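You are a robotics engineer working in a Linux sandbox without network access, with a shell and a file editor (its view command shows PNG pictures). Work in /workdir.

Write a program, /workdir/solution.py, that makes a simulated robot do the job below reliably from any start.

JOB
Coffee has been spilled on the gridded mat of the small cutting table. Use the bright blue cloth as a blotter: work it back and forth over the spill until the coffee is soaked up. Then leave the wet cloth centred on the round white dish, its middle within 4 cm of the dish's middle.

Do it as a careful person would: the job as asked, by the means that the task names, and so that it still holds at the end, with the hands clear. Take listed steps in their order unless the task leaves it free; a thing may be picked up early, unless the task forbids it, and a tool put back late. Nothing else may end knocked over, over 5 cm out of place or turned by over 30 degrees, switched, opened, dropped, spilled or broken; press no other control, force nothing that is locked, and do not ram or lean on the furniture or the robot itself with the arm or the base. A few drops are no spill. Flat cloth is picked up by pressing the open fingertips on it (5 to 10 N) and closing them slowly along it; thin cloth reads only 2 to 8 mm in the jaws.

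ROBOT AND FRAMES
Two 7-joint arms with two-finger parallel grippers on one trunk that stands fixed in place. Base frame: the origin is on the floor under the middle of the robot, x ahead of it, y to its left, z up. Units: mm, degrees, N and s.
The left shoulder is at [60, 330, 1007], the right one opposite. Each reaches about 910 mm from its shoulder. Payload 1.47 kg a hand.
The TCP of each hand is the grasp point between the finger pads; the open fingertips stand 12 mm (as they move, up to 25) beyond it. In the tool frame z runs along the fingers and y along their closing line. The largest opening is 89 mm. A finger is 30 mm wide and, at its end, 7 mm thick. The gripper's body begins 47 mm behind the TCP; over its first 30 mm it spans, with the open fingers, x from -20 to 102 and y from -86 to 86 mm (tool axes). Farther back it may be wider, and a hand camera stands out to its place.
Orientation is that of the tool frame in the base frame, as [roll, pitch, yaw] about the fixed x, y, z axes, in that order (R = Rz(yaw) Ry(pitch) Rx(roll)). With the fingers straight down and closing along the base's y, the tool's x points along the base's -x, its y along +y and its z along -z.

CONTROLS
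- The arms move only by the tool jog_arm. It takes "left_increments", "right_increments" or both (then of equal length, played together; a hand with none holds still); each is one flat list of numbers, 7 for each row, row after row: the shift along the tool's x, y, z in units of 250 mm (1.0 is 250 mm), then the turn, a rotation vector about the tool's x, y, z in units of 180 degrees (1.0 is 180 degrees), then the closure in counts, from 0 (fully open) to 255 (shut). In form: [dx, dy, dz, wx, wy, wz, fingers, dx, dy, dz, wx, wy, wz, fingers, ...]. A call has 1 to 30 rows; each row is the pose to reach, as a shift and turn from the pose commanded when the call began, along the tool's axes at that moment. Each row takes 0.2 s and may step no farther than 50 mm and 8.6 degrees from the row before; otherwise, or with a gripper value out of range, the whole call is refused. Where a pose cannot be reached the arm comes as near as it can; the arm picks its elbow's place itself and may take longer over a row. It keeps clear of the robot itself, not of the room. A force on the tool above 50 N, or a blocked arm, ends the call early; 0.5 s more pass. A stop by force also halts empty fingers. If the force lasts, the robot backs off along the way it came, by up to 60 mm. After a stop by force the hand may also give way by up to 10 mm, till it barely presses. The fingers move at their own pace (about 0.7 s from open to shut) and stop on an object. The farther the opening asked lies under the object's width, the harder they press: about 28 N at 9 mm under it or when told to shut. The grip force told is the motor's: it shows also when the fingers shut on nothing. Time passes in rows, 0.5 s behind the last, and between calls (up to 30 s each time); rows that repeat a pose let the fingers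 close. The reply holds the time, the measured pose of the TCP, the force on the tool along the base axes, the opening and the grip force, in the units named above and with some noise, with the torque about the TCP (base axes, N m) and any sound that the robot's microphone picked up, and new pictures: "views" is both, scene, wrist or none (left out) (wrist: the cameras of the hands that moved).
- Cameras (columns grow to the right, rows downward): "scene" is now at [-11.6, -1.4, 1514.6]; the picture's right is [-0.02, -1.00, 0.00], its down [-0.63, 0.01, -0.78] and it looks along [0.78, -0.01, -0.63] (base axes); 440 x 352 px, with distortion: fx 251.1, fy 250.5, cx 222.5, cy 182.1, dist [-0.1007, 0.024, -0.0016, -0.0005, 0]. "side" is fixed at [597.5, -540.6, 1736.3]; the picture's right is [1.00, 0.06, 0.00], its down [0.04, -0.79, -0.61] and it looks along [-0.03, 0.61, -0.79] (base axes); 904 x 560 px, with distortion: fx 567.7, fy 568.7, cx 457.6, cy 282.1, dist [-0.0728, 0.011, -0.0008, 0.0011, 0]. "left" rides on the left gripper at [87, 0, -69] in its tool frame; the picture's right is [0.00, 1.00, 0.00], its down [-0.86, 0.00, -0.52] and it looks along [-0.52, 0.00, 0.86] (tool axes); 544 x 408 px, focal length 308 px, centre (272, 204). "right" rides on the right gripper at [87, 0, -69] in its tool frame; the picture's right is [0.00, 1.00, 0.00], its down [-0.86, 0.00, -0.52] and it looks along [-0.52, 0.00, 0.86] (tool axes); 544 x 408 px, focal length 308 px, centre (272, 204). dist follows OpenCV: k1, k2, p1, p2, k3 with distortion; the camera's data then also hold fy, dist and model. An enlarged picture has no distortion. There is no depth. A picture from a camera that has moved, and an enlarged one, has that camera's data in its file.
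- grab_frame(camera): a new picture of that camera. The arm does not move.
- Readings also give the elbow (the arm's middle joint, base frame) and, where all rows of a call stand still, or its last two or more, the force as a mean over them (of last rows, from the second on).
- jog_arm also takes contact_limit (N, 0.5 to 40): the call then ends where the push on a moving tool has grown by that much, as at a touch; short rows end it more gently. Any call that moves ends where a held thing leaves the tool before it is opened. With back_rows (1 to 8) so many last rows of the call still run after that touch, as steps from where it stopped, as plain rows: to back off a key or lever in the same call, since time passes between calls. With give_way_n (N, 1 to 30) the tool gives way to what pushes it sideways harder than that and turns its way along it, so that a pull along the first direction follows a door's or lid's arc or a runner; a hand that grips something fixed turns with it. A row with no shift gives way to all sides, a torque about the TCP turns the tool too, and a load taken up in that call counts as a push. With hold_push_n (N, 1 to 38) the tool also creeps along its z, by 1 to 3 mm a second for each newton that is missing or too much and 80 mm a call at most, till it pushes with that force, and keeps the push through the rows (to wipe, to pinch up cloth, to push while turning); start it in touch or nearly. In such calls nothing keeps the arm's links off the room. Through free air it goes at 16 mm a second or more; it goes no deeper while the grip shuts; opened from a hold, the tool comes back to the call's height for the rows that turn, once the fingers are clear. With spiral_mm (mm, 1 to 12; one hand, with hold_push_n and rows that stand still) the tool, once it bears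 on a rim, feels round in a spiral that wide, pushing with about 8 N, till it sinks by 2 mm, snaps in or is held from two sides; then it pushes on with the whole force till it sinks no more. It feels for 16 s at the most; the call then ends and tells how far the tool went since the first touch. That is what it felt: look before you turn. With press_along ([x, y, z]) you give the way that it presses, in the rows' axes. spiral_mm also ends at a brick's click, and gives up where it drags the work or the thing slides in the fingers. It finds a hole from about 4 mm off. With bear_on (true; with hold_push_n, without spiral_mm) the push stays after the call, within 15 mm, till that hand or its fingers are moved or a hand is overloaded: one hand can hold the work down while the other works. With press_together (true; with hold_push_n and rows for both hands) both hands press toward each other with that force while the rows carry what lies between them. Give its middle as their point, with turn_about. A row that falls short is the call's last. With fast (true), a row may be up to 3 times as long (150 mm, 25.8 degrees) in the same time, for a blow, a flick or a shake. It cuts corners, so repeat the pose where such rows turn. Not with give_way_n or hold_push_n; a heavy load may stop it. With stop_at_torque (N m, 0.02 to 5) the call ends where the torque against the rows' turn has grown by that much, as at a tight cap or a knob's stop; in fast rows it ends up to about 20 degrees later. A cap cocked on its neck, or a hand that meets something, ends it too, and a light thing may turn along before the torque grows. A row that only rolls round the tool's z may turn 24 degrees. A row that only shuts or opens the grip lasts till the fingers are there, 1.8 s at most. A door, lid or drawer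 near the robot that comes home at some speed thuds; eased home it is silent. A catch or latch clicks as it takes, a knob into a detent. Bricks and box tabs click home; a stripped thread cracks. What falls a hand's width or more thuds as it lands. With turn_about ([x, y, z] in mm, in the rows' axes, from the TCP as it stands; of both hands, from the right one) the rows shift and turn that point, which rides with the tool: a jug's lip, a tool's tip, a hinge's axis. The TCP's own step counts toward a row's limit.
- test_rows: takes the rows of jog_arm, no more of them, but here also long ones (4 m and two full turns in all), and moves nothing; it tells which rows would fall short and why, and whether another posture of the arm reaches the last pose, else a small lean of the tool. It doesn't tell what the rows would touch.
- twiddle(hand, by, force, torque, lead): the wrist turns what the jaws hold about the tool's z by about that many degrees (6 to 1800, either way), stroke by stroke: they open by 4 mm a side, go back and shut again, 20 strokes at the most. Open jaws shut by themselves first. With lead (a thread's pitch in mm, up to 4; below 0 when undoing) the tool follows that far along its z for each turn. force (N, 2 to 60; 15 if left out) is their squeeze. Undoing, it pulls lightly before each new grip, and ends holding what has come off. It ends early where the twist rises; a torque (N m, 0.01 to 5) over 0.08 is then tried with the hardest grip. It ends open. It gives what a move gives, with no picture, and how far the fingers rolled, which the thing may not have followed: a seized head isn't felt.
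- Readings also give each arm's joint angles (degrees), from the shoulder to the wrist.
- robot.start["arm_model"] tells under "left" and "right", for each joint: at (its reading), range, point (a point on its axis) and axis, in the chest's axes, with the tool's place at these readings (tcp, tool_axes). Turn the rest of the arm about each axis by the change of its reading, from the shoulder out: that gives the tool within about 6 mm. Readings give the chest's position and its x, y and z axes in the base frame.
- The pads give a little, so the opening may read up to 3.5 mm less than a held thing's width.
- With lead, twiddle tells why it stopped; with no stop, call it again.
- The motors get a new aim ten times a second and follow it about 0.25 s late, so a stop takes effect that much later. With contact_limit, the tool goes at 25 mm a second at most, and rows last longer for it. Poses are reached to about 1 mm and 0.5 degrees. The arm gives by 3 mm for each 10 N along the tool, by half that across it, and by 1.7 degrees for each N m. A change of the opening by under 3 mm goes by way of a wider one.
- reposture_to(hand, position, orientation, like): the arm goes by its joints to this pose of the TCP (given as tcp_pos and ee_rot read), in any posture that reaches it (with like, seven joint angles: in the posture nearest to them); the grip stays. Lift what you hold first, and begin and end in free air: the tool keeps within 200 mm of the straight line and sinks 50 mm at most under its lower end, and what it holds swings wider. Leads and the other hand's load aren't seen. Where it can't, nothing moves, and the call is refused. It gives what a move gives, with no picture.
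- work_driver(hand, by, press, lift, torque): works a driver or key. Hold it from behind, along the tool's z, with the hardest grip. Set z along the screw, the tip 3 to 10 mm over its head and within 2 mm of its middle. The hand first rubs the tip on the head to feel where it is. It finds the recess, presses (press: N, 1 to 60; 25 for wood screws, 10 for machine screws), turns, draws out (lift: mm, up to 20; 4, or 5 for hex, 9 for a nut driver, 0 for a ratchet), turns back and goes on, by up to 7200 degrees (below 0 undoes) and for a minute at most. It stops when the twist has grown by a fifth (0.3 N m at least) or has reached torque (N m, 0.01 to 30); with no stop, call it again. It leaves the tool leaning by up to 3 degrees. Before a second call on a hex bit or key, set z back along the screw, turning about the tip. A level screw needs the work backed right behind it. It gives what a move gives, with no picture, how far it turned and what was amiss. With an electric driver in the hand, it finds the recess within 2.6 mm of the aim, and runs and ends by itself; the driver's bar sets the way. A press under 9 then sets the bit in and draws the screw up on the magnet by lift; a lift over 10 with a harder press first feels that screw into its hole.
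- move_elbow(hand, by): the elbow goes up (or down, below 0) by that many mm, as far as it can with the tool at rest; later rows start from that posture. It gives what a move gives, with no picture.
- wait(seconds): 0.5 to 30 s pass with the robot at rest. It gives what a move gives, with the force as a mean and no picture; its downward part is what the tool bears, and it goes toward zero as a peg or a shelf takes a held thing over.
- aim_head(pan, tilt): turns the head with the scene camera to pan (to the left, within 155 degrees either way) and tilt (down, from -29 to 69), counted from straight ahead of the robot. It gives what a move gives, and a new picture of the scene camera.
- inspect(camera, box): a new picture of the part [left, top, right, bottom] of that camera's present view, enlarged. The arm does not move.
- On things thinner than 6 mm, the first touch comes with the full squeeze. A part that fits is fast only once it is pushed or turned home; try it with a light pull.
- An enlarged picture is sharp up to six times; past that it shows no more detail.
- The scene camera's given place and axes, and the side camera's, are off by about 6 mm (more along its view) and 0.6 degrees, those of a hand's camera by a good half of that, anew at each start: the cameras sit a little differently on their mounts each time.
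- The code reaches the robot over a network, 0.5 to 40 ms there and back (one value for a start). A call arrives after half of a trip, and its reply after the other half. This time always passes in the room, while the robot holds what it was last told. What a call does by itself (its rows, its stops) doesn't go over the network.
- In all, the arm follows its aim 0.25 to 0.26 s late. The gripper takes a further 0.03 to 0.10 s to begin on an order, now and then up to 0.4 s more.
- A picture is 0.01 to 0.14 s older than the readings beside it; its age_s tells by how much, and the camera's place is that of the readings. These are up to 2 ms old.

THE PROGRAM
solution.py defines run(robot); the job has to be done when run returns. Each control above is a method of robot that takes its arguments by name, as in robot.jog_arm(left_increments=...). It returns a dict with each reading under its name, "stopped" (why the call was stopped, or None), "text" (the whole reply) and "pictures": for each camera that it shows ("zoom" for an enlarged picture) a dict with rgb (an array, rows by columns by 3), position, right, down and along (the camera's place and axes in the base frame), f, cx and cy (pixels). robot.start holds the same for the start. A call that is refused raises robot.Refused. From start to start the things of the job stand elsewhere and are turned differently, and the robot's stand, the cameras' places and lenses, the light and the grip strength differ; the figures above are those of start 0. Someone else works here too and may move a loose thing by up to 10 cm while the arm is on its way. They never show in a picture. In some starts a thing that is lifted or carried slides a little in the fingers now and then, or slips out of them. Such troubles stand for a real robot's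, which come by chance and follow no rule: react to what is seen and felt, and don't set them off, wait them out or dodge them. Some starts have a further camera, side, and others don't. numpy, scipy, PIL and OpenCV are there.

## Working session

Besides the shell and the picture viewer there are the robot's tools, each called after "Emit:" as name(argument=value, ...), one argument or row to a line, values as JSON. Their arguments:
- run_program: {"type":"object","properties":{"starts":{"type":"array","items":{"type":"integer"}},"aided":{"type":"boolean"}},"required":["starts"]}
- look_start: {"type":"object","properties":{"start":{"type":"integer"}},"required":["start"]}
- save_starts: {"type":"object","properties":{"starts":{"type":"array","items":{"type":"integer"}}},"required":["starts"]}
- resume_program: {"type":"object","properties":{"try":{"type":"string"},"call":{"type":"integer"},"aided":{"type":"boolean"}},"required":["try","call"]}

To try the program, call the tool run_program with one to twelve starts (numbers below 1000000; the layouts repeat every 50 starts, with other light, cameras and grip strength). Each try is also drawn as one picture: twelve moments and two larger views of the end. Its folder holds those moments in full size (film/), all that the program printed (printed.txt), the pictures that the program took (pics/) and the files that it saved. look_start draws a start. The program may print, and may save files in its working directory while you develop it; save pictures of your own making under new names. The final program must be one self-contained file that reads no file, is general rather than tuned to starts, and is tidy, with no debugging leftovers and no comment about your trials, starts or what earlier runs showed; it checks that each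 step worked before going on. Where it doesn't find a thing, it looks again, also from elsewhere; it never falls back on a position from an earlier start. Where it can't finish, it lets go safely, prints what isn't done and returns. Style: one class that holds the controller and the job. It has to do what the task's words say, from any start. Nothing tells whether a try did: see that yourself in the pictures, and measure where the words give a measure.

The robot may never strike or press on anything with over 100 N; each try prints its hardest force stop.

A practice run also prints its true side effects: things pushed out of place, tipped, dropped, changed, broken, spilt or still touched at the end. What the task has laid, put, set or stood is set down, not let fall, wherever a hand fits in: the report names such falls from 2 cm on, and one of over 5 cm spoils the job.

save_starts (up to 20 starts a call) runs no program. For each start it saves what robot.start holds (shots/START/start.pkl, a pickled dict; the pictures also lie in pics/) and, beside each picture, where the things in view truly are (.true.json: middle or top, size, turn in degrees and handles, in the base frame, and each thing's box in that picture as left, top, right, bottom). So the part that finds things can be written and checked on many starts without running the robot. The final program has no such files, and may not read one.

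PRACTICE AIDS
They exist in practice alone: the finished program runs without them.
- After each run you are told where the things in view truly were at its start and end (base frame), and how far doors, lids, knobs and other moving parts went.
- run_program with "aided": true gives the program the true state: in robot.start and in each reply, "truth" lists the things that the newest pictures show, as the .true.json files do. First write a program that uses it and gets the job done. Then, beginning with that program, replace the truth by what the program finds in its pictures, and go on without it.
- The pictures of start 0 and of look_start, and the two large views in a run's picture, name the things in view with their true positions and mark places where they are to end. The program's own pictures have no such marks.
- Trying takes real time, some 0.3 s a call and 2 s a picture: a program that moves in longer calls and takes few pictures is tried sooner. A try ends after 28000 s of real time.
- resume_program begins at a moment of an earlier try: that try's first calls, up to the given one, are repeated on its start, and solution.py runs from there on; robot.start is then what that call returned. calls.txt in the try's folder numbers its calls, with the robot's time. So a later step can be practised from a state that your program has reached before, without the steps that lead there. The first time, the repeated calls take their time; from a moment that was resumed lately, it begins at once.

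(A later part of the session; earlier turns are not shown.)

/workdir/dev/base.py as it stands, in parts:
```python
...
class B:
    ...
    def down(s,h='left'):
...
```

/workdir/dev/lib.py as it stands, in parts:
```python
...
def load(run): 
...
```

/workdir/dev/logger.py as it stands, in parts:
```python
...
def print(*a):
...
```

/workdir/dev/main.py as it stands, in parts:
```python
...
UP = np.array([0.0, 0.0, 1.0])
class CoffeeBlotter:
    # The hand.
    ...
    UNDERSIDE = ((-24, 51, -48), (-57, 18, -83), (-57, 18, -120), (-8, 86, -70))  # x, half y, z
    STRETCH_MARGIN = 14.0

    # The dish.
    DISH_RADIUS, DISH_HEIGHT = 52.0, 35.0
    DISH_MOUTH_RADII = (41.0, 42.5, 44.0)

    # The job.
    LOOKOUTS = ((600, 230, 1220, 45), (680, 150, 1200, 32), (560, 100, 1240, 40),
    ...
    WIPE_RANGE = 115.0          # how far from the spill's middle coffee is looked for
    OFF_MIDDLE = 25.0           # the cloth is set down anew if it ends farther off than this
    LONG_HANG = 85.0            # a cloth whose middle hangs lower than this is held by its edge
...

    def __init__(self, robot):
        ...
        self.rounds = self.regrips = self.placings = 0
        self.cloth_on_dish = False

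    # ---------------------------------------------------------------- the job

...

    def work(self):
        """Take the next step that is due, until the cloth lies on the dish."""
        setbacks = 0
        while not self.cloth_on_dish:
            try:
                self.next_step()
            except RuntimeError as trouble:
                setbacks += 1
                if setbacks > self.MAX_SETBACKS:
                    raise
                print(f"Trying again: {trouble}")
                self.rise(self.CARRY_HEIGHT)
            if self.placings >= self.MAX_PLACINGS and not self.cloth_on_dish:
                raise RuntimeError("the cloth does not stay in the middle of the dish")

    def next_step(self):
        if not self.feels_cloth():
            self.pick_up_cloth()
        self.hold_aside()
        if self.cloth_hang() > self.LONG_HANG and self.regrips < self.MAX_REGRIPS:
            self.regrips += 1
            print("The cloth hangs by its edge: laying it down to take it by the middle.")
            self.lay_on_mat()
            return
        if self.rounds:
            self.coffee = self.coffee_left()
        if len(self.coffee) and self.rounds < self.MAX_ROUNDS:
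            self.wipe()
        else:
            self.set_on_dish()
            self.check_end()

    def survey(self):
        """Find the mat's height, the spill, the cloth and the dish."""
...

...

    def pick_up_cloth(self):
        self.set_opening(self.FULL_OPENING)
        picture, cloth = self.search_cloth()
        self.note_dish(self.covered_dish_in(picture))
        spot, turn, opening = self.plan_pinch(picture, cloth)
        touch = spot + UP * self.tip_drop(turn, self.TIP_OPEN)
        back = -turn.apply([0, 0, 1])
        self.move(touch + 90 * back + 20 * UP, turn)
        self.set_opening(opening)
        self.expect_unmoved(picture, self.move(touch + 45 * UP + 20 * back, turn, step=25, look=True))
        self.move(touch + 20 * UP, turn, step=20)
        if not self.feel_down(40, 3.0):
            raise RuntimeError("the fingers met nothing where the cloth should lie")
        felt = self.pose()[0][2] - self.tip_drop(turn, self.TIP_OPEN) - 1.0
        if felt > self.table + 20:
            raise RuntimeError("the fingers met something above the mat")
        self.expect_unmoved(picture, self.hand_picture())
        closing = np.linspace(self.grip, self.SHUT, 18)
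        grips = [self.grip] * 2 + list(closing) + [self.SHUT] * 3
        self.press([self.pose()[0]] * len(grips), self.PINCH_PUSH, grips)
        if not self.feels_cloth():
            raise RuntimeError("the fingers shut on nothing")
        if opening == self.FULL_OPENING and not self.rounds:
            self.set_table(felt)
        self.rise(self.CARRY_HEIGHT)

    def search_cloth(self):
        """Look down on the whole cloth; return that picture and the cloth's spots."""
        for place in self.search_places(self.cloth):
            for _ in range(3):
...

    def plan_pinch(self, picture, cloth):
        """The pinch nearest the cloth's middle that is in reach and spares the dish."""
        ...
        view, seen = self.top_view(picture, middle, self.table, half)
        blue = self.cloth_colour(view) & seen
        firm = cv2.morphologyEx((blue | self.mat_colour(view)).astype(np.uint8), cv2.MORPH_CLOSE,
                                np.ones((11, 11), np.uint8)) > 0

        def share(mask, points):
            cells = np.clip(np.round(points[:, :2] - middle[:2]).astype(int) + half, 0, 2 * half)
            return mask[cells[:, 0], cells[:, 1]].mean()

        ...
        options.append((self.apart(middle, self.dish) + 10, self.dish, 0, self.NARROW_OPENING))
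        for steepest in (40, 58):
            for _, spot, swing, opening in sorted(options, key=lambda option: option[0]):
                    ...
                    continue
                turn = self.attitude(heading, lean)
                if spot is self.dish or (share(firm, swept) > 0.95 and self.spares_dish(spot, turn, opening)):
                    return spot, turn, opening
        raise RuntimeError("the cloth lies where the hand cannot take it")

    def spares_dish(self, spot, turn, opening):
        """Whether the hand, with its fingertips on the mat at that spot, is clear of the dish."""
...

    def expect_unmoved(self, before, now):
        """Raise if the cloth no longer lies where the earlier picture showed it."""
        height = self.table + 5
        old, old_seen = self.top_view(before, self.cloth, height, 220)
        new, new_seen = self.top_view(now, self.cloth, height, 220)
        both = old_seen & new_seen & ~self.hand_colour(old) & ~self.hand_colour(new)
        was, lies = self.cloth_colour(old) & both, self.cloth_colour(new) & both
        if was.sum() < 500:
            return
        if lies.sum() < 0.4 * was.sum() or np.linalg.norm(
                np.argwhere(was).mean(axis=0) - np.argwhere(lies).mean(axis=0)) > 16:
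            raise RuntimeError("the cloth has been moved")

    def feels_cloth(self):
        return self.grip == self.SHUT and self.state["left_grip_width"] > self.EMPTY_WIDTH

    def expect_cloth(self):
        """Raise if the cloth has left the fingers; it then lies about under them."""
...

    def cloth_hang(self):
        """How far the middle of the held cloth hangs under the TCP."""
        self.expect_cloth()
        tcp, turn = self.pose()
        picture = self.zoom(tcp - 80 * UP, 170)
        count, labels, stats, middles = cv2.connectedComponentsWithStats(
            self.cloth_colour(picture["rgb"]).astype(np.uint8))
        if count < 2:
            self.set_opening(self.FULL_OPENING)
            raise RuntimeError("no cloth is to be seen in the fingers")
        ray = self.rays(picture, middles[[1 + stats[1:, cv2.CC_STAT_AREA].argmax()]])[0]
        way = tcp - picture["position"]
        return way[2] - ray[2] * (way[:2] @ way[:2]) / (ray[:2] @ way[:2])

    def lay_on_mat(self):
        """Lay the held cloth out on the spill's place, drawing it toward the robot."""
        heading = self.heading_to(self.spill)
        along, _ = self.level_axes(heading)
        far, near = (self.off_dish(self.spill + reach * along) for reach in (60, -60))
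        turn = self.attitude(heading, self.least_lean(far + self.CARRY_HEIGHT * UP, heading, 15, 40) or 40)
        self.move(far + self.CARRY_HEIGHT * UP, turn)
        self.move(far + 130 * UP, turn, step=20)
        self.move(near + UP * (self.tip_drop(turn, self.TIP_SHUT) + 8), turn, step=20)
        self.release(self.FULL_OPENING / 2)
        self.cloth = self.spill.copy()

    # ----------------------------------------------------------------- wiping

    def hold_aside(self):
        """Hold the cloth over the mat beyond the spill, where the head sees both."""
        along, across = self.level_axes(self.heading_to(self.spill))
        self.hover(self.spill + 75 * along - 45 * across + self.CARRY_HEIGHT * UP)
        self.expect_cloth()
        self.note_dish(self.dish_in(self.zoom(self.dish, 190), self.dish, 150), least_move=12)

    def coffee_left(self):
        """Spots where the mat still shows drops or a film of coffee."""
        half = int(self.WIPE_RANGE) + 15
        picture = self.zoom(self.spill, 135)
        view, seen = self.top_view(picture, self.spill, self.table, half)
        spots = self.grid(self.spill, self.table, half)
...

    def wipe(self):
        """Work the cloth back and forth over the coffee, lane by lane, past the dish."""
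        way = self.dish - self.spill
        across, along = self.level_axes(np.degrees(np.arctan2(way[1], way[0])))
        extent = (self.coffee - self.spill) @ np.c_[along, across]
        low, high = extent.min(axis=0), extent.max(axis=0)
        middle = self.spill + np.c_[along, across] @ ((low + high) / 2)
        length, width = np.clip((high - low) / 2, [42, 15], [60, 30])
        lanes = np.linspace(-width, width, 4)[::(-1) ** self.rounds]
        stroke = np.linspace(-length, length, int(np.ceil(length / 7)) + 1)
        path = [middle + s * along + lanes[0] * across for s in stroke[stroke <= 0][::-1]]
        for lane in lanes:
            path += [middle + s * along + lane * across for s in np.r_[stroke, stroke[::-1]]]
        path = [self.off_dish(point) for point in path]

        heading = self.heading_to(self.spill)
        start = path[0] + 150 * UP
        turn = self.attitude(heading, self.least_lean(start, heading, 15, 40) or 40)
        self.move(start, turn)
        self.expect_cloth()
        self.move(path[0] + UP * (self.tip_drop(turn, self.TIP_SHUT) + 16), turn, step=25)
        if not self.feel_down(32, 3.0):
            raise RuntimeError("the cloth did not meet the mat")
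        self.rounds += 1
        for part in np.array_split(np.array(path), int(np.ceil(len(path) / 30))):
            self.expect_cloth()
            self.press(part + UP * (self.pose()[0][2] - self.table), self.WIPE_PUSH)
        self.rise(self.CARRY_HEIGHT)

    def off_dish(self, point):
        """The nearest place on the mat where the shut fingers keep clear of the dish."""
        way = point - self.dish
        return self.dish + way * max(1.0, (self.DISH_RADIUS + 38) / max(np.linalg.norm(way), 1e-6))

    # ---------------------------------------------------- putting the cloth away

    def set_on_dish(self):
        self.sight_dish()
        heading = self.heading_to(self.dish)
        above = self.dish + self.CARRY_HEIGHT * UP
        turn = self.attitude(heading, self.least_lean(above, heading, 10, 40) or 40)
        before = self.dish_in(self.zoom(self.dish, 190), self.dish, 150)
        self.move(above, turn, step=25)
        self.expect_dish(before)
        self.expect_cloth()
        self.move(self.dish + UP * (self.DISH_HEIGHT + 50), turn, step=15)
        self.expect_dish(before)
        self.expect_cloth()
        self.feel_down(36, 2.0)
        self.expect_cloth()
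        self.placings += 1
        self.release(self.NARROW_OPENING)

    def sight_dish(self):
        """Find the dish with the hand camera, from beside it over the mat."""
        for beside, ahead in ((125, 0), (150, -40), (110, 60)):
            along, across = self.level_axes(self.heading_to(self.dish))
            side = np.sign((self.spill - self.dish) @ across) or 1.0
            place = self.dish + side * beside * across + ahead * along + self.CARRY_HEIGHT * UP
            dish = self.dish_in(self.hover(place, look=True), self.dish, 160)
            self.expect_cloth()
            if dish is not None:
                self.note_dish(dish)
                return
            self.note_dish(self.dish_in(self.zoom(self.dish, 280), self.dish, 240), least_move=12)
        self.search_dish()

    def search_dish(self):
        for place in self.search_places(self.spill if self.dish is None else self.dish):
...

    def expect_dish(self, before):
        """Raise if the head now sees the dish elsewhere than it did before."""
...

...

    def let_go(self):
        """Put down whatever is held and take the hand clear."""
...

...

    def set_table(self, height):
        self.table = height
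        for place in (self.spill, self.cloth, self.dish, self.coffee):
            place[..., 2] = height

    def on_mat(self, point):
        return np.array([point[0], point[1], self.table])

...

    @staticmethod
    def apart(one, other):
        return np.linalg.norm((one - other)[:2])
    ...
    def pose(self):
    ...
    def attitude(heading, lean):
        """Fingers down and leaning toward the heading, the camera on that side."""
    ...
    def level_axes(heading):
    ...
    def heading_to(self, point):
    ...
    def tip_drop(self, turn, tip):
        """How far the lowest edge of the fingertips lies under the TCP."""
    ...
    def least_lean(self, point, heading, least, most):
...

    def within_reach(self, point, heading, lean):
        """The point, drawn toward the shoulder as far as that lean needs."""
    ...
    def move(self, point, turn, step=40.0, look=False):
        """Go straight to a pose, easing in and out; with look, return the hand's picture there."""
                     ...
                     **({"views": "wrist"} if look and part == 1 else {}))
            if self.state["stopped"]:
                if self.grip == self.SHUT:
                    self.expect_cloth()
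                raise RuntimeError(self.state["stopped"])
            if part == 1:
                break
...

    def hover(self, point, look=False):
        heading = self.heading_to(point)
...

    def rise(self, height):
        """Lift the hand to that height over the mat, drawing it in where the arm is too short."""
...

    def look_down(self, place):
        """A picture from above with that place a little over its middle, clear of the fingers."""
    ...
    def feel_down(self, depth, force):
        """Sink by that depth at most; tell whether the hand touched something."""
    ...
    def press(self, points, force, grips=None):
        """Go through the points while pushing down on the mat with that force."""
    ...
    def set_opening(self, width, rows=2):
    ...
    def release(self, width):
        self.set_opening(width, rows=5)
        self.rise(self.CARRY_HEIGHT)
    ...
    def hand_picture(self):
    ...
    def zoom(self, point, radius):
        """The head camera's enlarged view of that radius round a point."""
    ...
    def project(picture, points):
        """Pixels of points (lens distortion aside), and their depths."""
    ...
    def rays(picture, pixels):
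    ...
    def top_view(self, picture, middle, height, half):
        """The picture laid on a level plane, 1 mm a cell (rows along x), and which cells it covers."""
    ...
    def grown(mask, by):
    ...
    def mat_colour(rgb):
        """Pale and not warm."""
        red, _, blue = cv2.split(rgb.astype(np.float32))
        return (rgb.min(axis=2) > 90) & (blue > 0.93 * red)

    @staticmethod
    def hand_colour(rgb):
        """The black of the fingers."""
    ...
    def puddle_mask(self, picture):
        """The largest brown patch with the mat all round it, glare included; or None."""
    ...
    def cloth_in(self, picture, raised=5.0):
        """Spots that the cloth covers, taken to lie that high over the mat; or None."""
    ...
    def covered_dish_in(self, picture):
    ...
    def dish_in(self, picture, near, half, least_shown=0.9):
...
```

View /workdir/v.png

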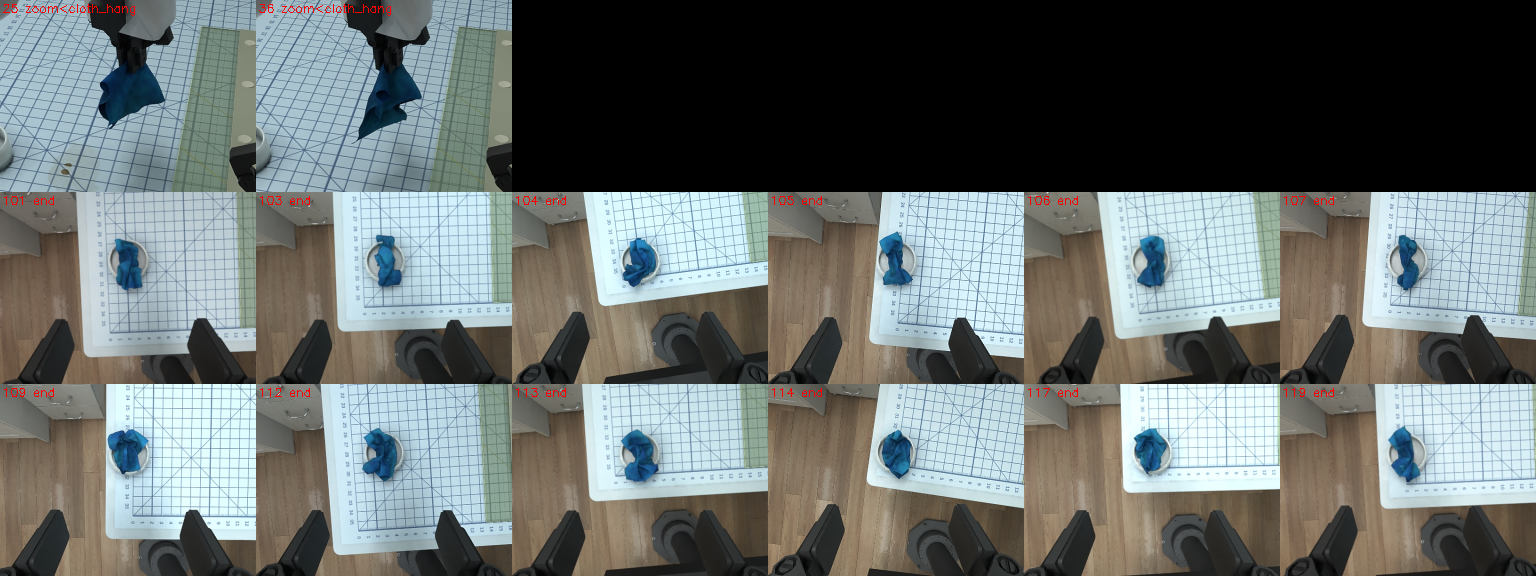

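```bash
cd /workdir && python3 - <<'E'
s=open('dev/main.py').read()
def rep(a,b):
    global s
    assert s.count(a)==1,(s.count(a),a)
    s=s.replace(a,b)
def between(a,b,new):
    global s
    i=s.index(a); j=s.index(b,i); s=s[:i]+new+s[j:]

rep("""    STRETCH_MARGIN = 14.0
""","""    STRETCH_MARGIN = 12.0
""")
rep("""        self.cloth_on_dish = False

""","""        self.cloth_flat = True
        self.cloth_on_dish = False

""")
between("    def work(self):","    def survey(self):",'''    def work(self):
        """Take the next step that is due, until the cloth lies on the dish."""
        setbacks = 0
        while not self.cloth_on_dish:
            if self.placings >= self.MAX_PLACINGS:
                raise RuntimeError("the cloth does not stay in the middle of the dish")
            try:
                self.next_step()
            except (RuntimeError, self.robot.Refused) as trouble:
                setbacks += 1
                if setbacks > self.MAX_SETBACKS:
                    raise
                print(f"Trying again: {trouble}")

    def next_step(self):
        self.rise()
        if not self.feels_cloth():
            self.pick_up_cloth()
        self.hold_aside()
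        if self.cloth_hang() > self.LONG_HANG and self.regrips < self.MAX_REGRIPS:
            self.regrips += 1
            print("The cloth hangs by its edge: laying it down to take it by the middle.")
            self.lay_on_mat()
            return
        if self.rounds:
            self.coffee = self.coffee_left()
        if len(self.coffee) and self.rounds < self.MAX_ROUNDS:
            self.wipe()
        else:
            self.set_on_dish()
            self.check_end()

''')
between("    def pick_up_cloth(self):","    def search_cloth(self):",'''    def pick_up_cloth(self):
        self.set_opening(self.FULL_OPENING)
        picture, cloth = self.search_cloth()
        self.note_dish(self.covered_dish_in(picture))
        spot, heading, lean, opening = self.plan_pinch(picture, cloth)
        turn = self.attitude(heading, lean)
        touch = spot + UP * self.tip_drop(turn, self.TIP_OPEN)
        back = -turn.apply([0, 0, 1])
        self.move(self.within_reach(touch + 80 * back + 40 * UP, heading, lean), turn)
        self.set_opening(opening)
        near = self.within_reach(touch + 15 * back + 50 * UP, heading, lean)
        self.expect_unmoved(picture, self.move(near, turn, step=25, look=True))
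        self.move(touch + (20 if self.cloth_flat else 44) * UP, turn, step=20)
        if not self.feel_down(60, 3.0):
            raise RuntimeError("the fingers met nothing where the cloth should lie")
        felt = self.pose()[0][2] - self.tip_drop(turn, self.TIP_OPEN) - 1.0
        if felt > self.table + 24:
            raise RuntimeError("the fingers met something above the mat")
        if self.cloth_flat:
            self.expect_unmoved(picture, self.hand_picture())
            self.set_table(felt)
        self.cloth_flat = False
        grips = [self.grip] * 2 + list(np.linspace(self.grip, self.SHUT, 18)) + [self.SHUT] * 3
        self.press([self.pose()[0]] * len(grips), self.PINCH_PUSH, grips)
        if not self.feels_cloth():
            raise RuntimeError("the fingers shut on nothing")
        self.rise()

''')
rep("""                turn = self.attitude(heading, lean)
                if spot is self.dish or (share(firm, swept) > 0.95 and self.spares_dish(spot, turn, opening)):
                    return spot, turn, opening
""","""                if spot is self.dish or (share(firm, swept) > 0.95
                                         and self.spares_dish(spot, self.attitude(heading, lean), opening)):
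                    return spot, heading, lean, opening
""")
rep("for steepest in (40, 58):","for steepest in (40, 54):")
between("    def expect_unmoved(","    def feels_cloth(",'''    def expect_unmoved(self, before, now):
        """Raise if the cloth no longer lies where the earlier picture showed it."""
        for raised in (0,) if self.cloth_flat else (0, 12, 24, 36, 48):
            old, old_seen = self.top_view(before, self.cloth, self.table + raised, 220)
            new, new_seen = self.top_view(now, self.cloth, self.table + raised, 220)
            both = old_seen & new_seen & ~self.hand_colour(old) & ~self.hand_colour(new)
            was, lies = (np.argwhere(self.cloth_colour(view) & both) for view in (old, new))
            if len(was) < 500 or (len(lies) > 0.4 * len(was) and self.apart(was.mean(axis=0), lies.mean(axis=0)) < 16):
                return
        raise RuntimeError("the cloth has been moved")

''')
between("    def cloth_hang(","    def coffee_left(",'''    def cloth_hang(self):
        """How far the middle of the held cloth hangs under the TCP, as the head sees it."""
        tcp, turn = self.pose()
        picture = self.zoom(tcp - 80 * UP, 190)
        blue = self.cloth_colour(picture["rgb"])
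        tips, depth = self.project(picture, tcp + turn.apply([0, 0, self.TIP_SHUT]))
        pixels = np.argwhere(self.largest_part(blue, 4))[:, ::-1]
        if not len(pixels) or np.linalg.norm(pixels - tips, axis=1).min() * depth / picture["f"] > 45:
            self.set_opening(self.FULL_OPENING)
            raise RuntimeError("no cloth is to be seen in the fingers")
        ray = self.rays(picture, pixels.mean(axis=0))
        way = tcp - picture["position"]
        return way[2] - ray[2] * (way[:2] @ way[:2]) / (ray[:2] @ way[:2])

    def lay_on_mat(self):
        """Lay the held cloth out on the spill's place, drawing it along as it comes down."""
        along, toward, room = self.wiping_axes()
        along = along * np.sign(along @ (self.spill - self.shoulder))
        middle = self.spill + min(0.0, room - 40) * toward
        first, last = middle + 50 * along, middle - 50 * along
        turn = self.upright_for([first + self.CARRY_HEIGHT * UP, last + 60 * UP], 15)
        self.move(first + self.CARRY_HEIGHT * UP, turn)
        self.move(first + 130 * UP, turn, step=20)
        self.move(last + UP * (self.tip_drop(turn, self.TIP_SHUT) + 10), turn, step=20)
        self.cloth = middle
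        self.release(self.FULL_OPENING / 2)

    # ----------------------------------------------------------------- wiping

    def hold_aside(self):
        """Hold the cloth over the mat beyond the spill, where the head sees both, and check the dish."""
        along, across = self.level_axes(self.heading_to(self.spill))
        aside = self.spill + 75 * along - 45 * across + self.CARRY_HEIGHT * UP
        self.hover(aside)
        self.expect_cloth()
        dish = self.dish_by_head()
        if dish is None:
            self.sight_dish()
            self.hover(aside)
            self.expect_cloth()
        elif self.apart(dish, self.dish) > self.DISH_MOVED:
            self.dish = dish

''')
between("    def wipe(self):","    # ---------------------------------------------------- putting",'''    def wipe(self):
        """Work the cloth back and forth over the coffee, lane by lane."""
        along, toward, room = self.wiping_axes()
        extent = (self.coffee - self.spill) @ np.c_[along, toward]
        low, high = extent.min(axis=0), extent.max(axis=0)
        ahead, aside = np.clip((low + high) / 2, -70, 70)
        length, width = np.clip((high - low) / 2, [42, 15], [60, 30])
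        lanes = np.minimum(aside + np.linspace(-width, width, 4), room)[::(-1) ** self.rounds]
        stroke = ahead + np.linspace(-length, length, int(np.ceil(length / 7)) + 1)
        path = [(s, lanes[0]) for s in stroke[stroke <= ahead][::-1]]
        path += [(s, lane) for lane in lanes for s in np.r_[stroke, stroke[::-1]]]
        path = self.spill + np.array(path) @ np.array([along, toward])

        above = path[0] + 150 * UP
        turn = self.upright_for([above, *(path + 35 * UP)], 15)
        self.move(above, turn)
        self.expect_cloth()
        self.expect_dish()
        self.move(path[0] + UP * (self.tip_drop(turn, self.TIP_SHUT) + 16), turn, step=25)
        if not self.feel_down(32, 3.0):
            raise RuntimeError("the cloth did not meet the mat")
        self.expect_dish()
        self.rounds += 1
        for part in np.array_split(path, int(np.ceil(len(path) / 30))):
            self.expect_cloth()
            self.press(part + UP * (self.pose()[0][2] - self.table), self.WIPE_PUSH)
            self.expect_no_stop()
        self.rise()

    def wiping_axes(self):
        """The way of strokes that pass the dish, the way to the dish, and how far the fingers may go that way."""
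        way = self.dish - self.spill
        toward, along = self.level_axes(np.degrees(np.arctan2(way[1], way[0])))
        return along, toward, np.linalg.norm(way) - self.DISH_RADIUS - 38

''')
between("    def set_on_dish(self):","    def search_dish(self):",'''    def set_on_dish(self):
        """Lower the cloth into the dish till the fingertips are under the rim, and let go."""
        self.sight_dish()
        above = self.dish + self.CARRY_HEIGHT * UP
        turn = self.upright_for([above], 10)
        seen_at = self.dish_by_head()
        for point, step in ((above, 25), (self.dish + UP * (self.DISH_HEIGHT + 50), 15)):
            self.move(point, turn, step=step)
            self.expect_cloth()
            self.expect_dish(seen_at)
        self.feel_down(36, 2.0)
        self.expect_cloth()
        self.placings += 1
        self.release(self.NARROW_OPENING)

    def sight_dish(self):
        """Find the dish with the hand camera, holding the cloth over the mat beside it."""
        for beside, ahead in ((130, 30), (160, 0), (140, -40)):
            along, across = self.level_axes(self.heading_to(self.dish))
            side = np.sign((self.spill - self.dish) @ across) or 1.0
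            place = self.dish + side * beside * across + ahead * along + self.CARRY_HEIGHT * UP
            dish = self.dish_in(self.hover(place, look=True), self.dish, 160)
            self.expect_cloth()
            if dish is not None:
                self.dish = dish
                return
            self.note_dish(self.dish_by_head())
        self.search_dish()

''')
between("    def expect_dish(self","    def let_go(self",'''    def dish_by_head(self):
        return self.dish_in(self.zoom(self.dish, 200), self.dish, 130)

    def expect_dish(self, seen_at=None):
        """Raise if the head now sees the dish elsewhere than it was."""
        dish = self.dish_by_head()
        if dish is not None and self.apart(dish, self.dish if seen_at is None else seen_at) > self.DISH_MOVED:
            self.dish = dish
            raise RuntimeError("the dish has been moved")

    def note_dish(self, place):
        if place is not None:
            self.dish = place

    def check_end(self):
        """With the hand clear, measure where the cloth lies and look at the mat once more."""
        self.set_opening(self.FULL_OPENING)
        picture = self.look_down(self.dish)
        self.note_dish(self.covered_dish_in(picture))
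        cloth = self.cloth_in(picture, self.DISH_HEIGHT)
        if cloth is None:
            raise RuntimeError("the cloth is not on the dish")
        self.cloth = cloth.mean(axis=0)
        off = self.apart(self.cloth, self.dish)
        print(f"The cloth's middle lies {off:.0f} mm from the dish's.")
        if self.placings == 1 and self.rounds < self.MAX_ROUNDS:
            coffee = self.coffee_left()
            if len(coffee) > self.FEW_DROPS:
                self.coffee = coffee
                raise RuntimeError("there is still coffee on the mat")
        self.cloth_on_dish = off < self.OFF_MIDDLE

''')
rep("""    DISH_MOUTH_RADII = (41.0, 42.5, 44.0)
""","""    DISH_MOUTH_RADII = (41.0, 42.5, 44.0)
    DISH_MOVED = 15.0           # two sightings farther apart than this are not of the same place
""")
rep("""    OFF_MIDDLE =""","""    FEW_DROPS = 200             # mm2 of coffee that are not worth taking the cloth up again for
    OFF_MIDDLE =""")
s=s.replace("self.rise(self.CARRY_HEIGHT)","self.rise()")
between("    def set_table(","    def on_mat(",'''    def set_table(self, height):
        self.head_shift[2] += height - self.table
        self.table = height
        for place in (self.spill, self.cloth, self.dish, self.coffee):
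            place[..., 2] = height

''')
rep('''    def within_reach(''','''    def upright_for(self, points, least):
        """The most upright attitude, facing the first point, in which all the points are in reach."""
        heading = self.heading_to(points[0])
        return self.attitude(heading, max(self.least_lean(point, heading, least, 45) or 45 for point in points))

    def within_reach(''')
rep('''            if self.state["stopped"]:
                if self.grip == self.SHUT:
                    self.expect_cloth()
                raise RuntimeError(self.state["stopped"])
''','''            self.expect_no_stop()
''')
rep('''    def hover(self''','''    def expect_no_stop(self):
        if self.state["stopped"]:
            if self.grip == self.SHUT:
                self.expect_cloth()
            raise RuntimeError(self.state["stopped"])

    def hover(self''')
between("    def rise(self","    def look_down(",'''    def rise(self):
        """Lift the hand to carrying height, drawing it in where the arm is too short."""
        here, turn = self.pose()
        if here[2] < self.table + self.CARRY_HEIGHT - 5:
            _, pitch, heading = turn.as_euler("xyz", degrees=True)
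            self.move(self.within_reach(self.on_mat(here) + self.CARRY_HEIGHT * UP, heading, -pitch), turn, step=25)

''')
rep("self.set_opening(width, rows=5)","self.set_opening(width, rows=3)")
rep('''    @staticmethod
    def cloth_colour(''','''    def largest_part(self, mask, gap):
        """The largest patch of the mask, bridging small gaps."""
        _, labels = cv2.connectedComponents(self.grown(mask, gap).astype(np.uint8))
        return mask & (labels == np.bincount(labels[mask], minlength=1).argmax())

    @staticmethod
    def cloth_colour(''')
rep('''        blue = self.cloth_colour(view) & seen
        count, labels, stats, _ = cv2.connectedComponentsWithStats(self.grown(blue, 4).astype(np.uint8))
        if count < 2:
            return None
        blue &= labels == 1 + stats[1:, cv2.CC_STAT_AREA].argmax()
''','''        blue = self.largest_part(self.cloth_colour(view) & seen, 4)
''')
rep('''        red, _, blue = cv2.split(rgb.astype(np.float32))
        return (rgb.min(axis=2) > 90) & (blue > 0.93 * red)
''','''        red, green, blue = cv2.split(rgb.astype(np.float32))
        return (blue > 0.45 * np.percentile(blue, 90)) & (blue > 0.92 * np.maximum(red, green))
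''')
open('dev/main.py','w').write(s)
E
cat > dev/t3.py <<'E'
import sys; sys.path.insert(0,'/workdir/dev')
from lib import *
import main, re
class R: start=pickle.load(open('/workdir/shots/0/start.pkl','rb'))
j=main.CoffeeBlotter(R); out=[]
for run in ('009','010'):
    D=load(run)
    for k in sorted(D):
        o=[]
        for e in D[k][:4]:
            if e['cam']=='scene': continue
            m=j.puddle_mask(e['pic'])
            if m is None: o.append('none'); continue
            ring=j.grown(m,9)&~j.grown(m,3); rgb=e['pic']['rgb']; c=np.median(rgb[ring],axis=0)
            o.append(f"{m.sum()} {j.mat_colour(rgb)[ring].mean():.2f} b/r={c[2]/c[0]:.2f} b/g={c[2]/c[1]:.2f} v={c[2]:.0f}")
        z=re.search(r'Spill at \[.* (\d+)\.\], dish',open(f'/workdir/runs/{run}_start{k}/log.txt').read()).group(1)
        print(k,z,' | '.join(o))
E
python3 dev/t3.py
```

```text
50 903 1300 1.00 b/r=1.21 b/g=1.07 v=211 | 1418 1.00 b/r=1.20 b/g=1.07 v=229 | 4325 1.00 b/r=1.23 b/g=1.07 v=222
52 907 1141 1.00 b/r=1.17 b/g=1.05 v=216 | 1377 1.00 b/r=1.21 b/g=1.06 v=216 | 4542 1.00 b/r=1.11 b/g=1.02 v=182
58 899 1192 1.00 b/r=1.22 b/g=1.04 v=255 | 1305 1.00 b/r=1.25 b/g=1.06 v=254 | 4475 1.00 b/r=1.15 b/g=1.02 v=175
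60 901 1287 1.00 b/r=1.25 b/g=1.06 v=246 | 1370 0.99 b/r=1.25 b/g=1.06 v=218 | 4439 1.00 b/r=1.25 b/g=1.07 v=193
61 901 1249 1.00 b/r=1.12 b/g=1.03 v=238 | 1377 1.00 b/r=1.13 b/g=1.03 v=223 | 4462 1.00 b/r=1.16 b/g=1.04 v=191
65 901 1209 1.00 b/r=1.22 b/g=1.06 v=233 | 1308 1.00 b/r=1.22 b/g=1.06 v=247 | 4480 1.00 b/r=1.22 b/g=1.05 v=186
66 905 1412 1.00 b/r=1.18 b/g=1.04 v=205 | 1368 0.97 b/r=1.17 b/g=1.04 v=206 | 4418 1.00 b/r=1.16 b/g=1.03 v=192
68 904 1227 1.00 b/r=1.18 b/g=1.04 v=227 | 1337 0.98 b/r=1.17 b/g=1.04 v=230 | 4521 1.00 b/r=1.30 b/g=1.10 v=227
101 902 1282 1.00 b/r=1.14 b/g=1.04 v=218 | 1377 1.00 b/r=1.14 b/g=1.04 v=212 | 4219 1.00 b/r=1.27 b/g=1.09 v=201
103 899 1243 1.00 b/r=1.21 b/g=1.05 v=217 | 1333 0.99 b/r=1.22 b/g=1.06 v=209 | 4685 1.00 b/r=1.21 b/g=1.06 v=182
104 903 1226 1.00 b/r=1.22 b/g=1.05 v=241 | 1413 1.00 b/r=1.24 b/g=1.06 v=230 | 4671 1.00 b/r=1.18 b/g=1.02 v=167
105 901 1425 0.99 b/r=1.21 b/g=1.05 v=192 | 1476 0.99 b/r=1.21 b/g=1.06 v=226 | 4645 1.00 b/r=1.21 b/g=1.07 v=191
106 899 1289 0.80 b/r=1.16 b/g=1.02 v=214 | 1318 1.00 b/r=1.17 b/g=1.03 v=184 | 4642 1.00 b/r=1.32 b/g=1.08 v=183
107 901 1275 1.00 b/r=1.16 b/g=1.04 v=204 | 1154 0.86 b/r=1.15 b/g=1.04 v=248 | 4447 1.00 b/r=1.22 b/g=1.06 v=208
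109 901 1199 1.00 b/r=1.11 b/g=1.00 v=255 | 1438 1.00 b/r=1.22 b/g=1.06 v=238 | 4517 1.00 b/r=1.18 b/g=1.05 v=187
112 901 1261 1.00 b/r=1.20 b/g=1.05 v=255 | 1353 1.00 b/r=1.22 b/g=1.06 v=247 | 4359 1.00 b/r=1.23 b/g=1.07 v=168
113 901 1254 1.00 b/r=1.18 b/g=1.04 v=238 | 1335 0.99 b/r=1.18 b/g=1.04 v=218 | 4229 1.00 b/r=1.23 b/g=1.04 v=205
114 896 1140 1.00 b/r=1.15 b/g=1.03 v=236 | 1026 0.87 b/r=1.13 b/g=1.02 v=254 | 4360 1.00 b/r=1.19 b/g=1.05 v=208
117 901 1137 1.00 b/r=1.16 b/g=1.03 v=238 | 1403 1.00 b/r=1.19 b/g=1.04 v=236 | 4159 1.00 b/r=1.33 b/g=1.10 v=193
119 901 1216 1.00 b/r=1.15 b/g=1.03 v=242 | 1394 1.00 b/r=1.17 b/g=1.04 v=224 | 4422 1.00 b/r=1.18 b/g=1.04 v=169
```

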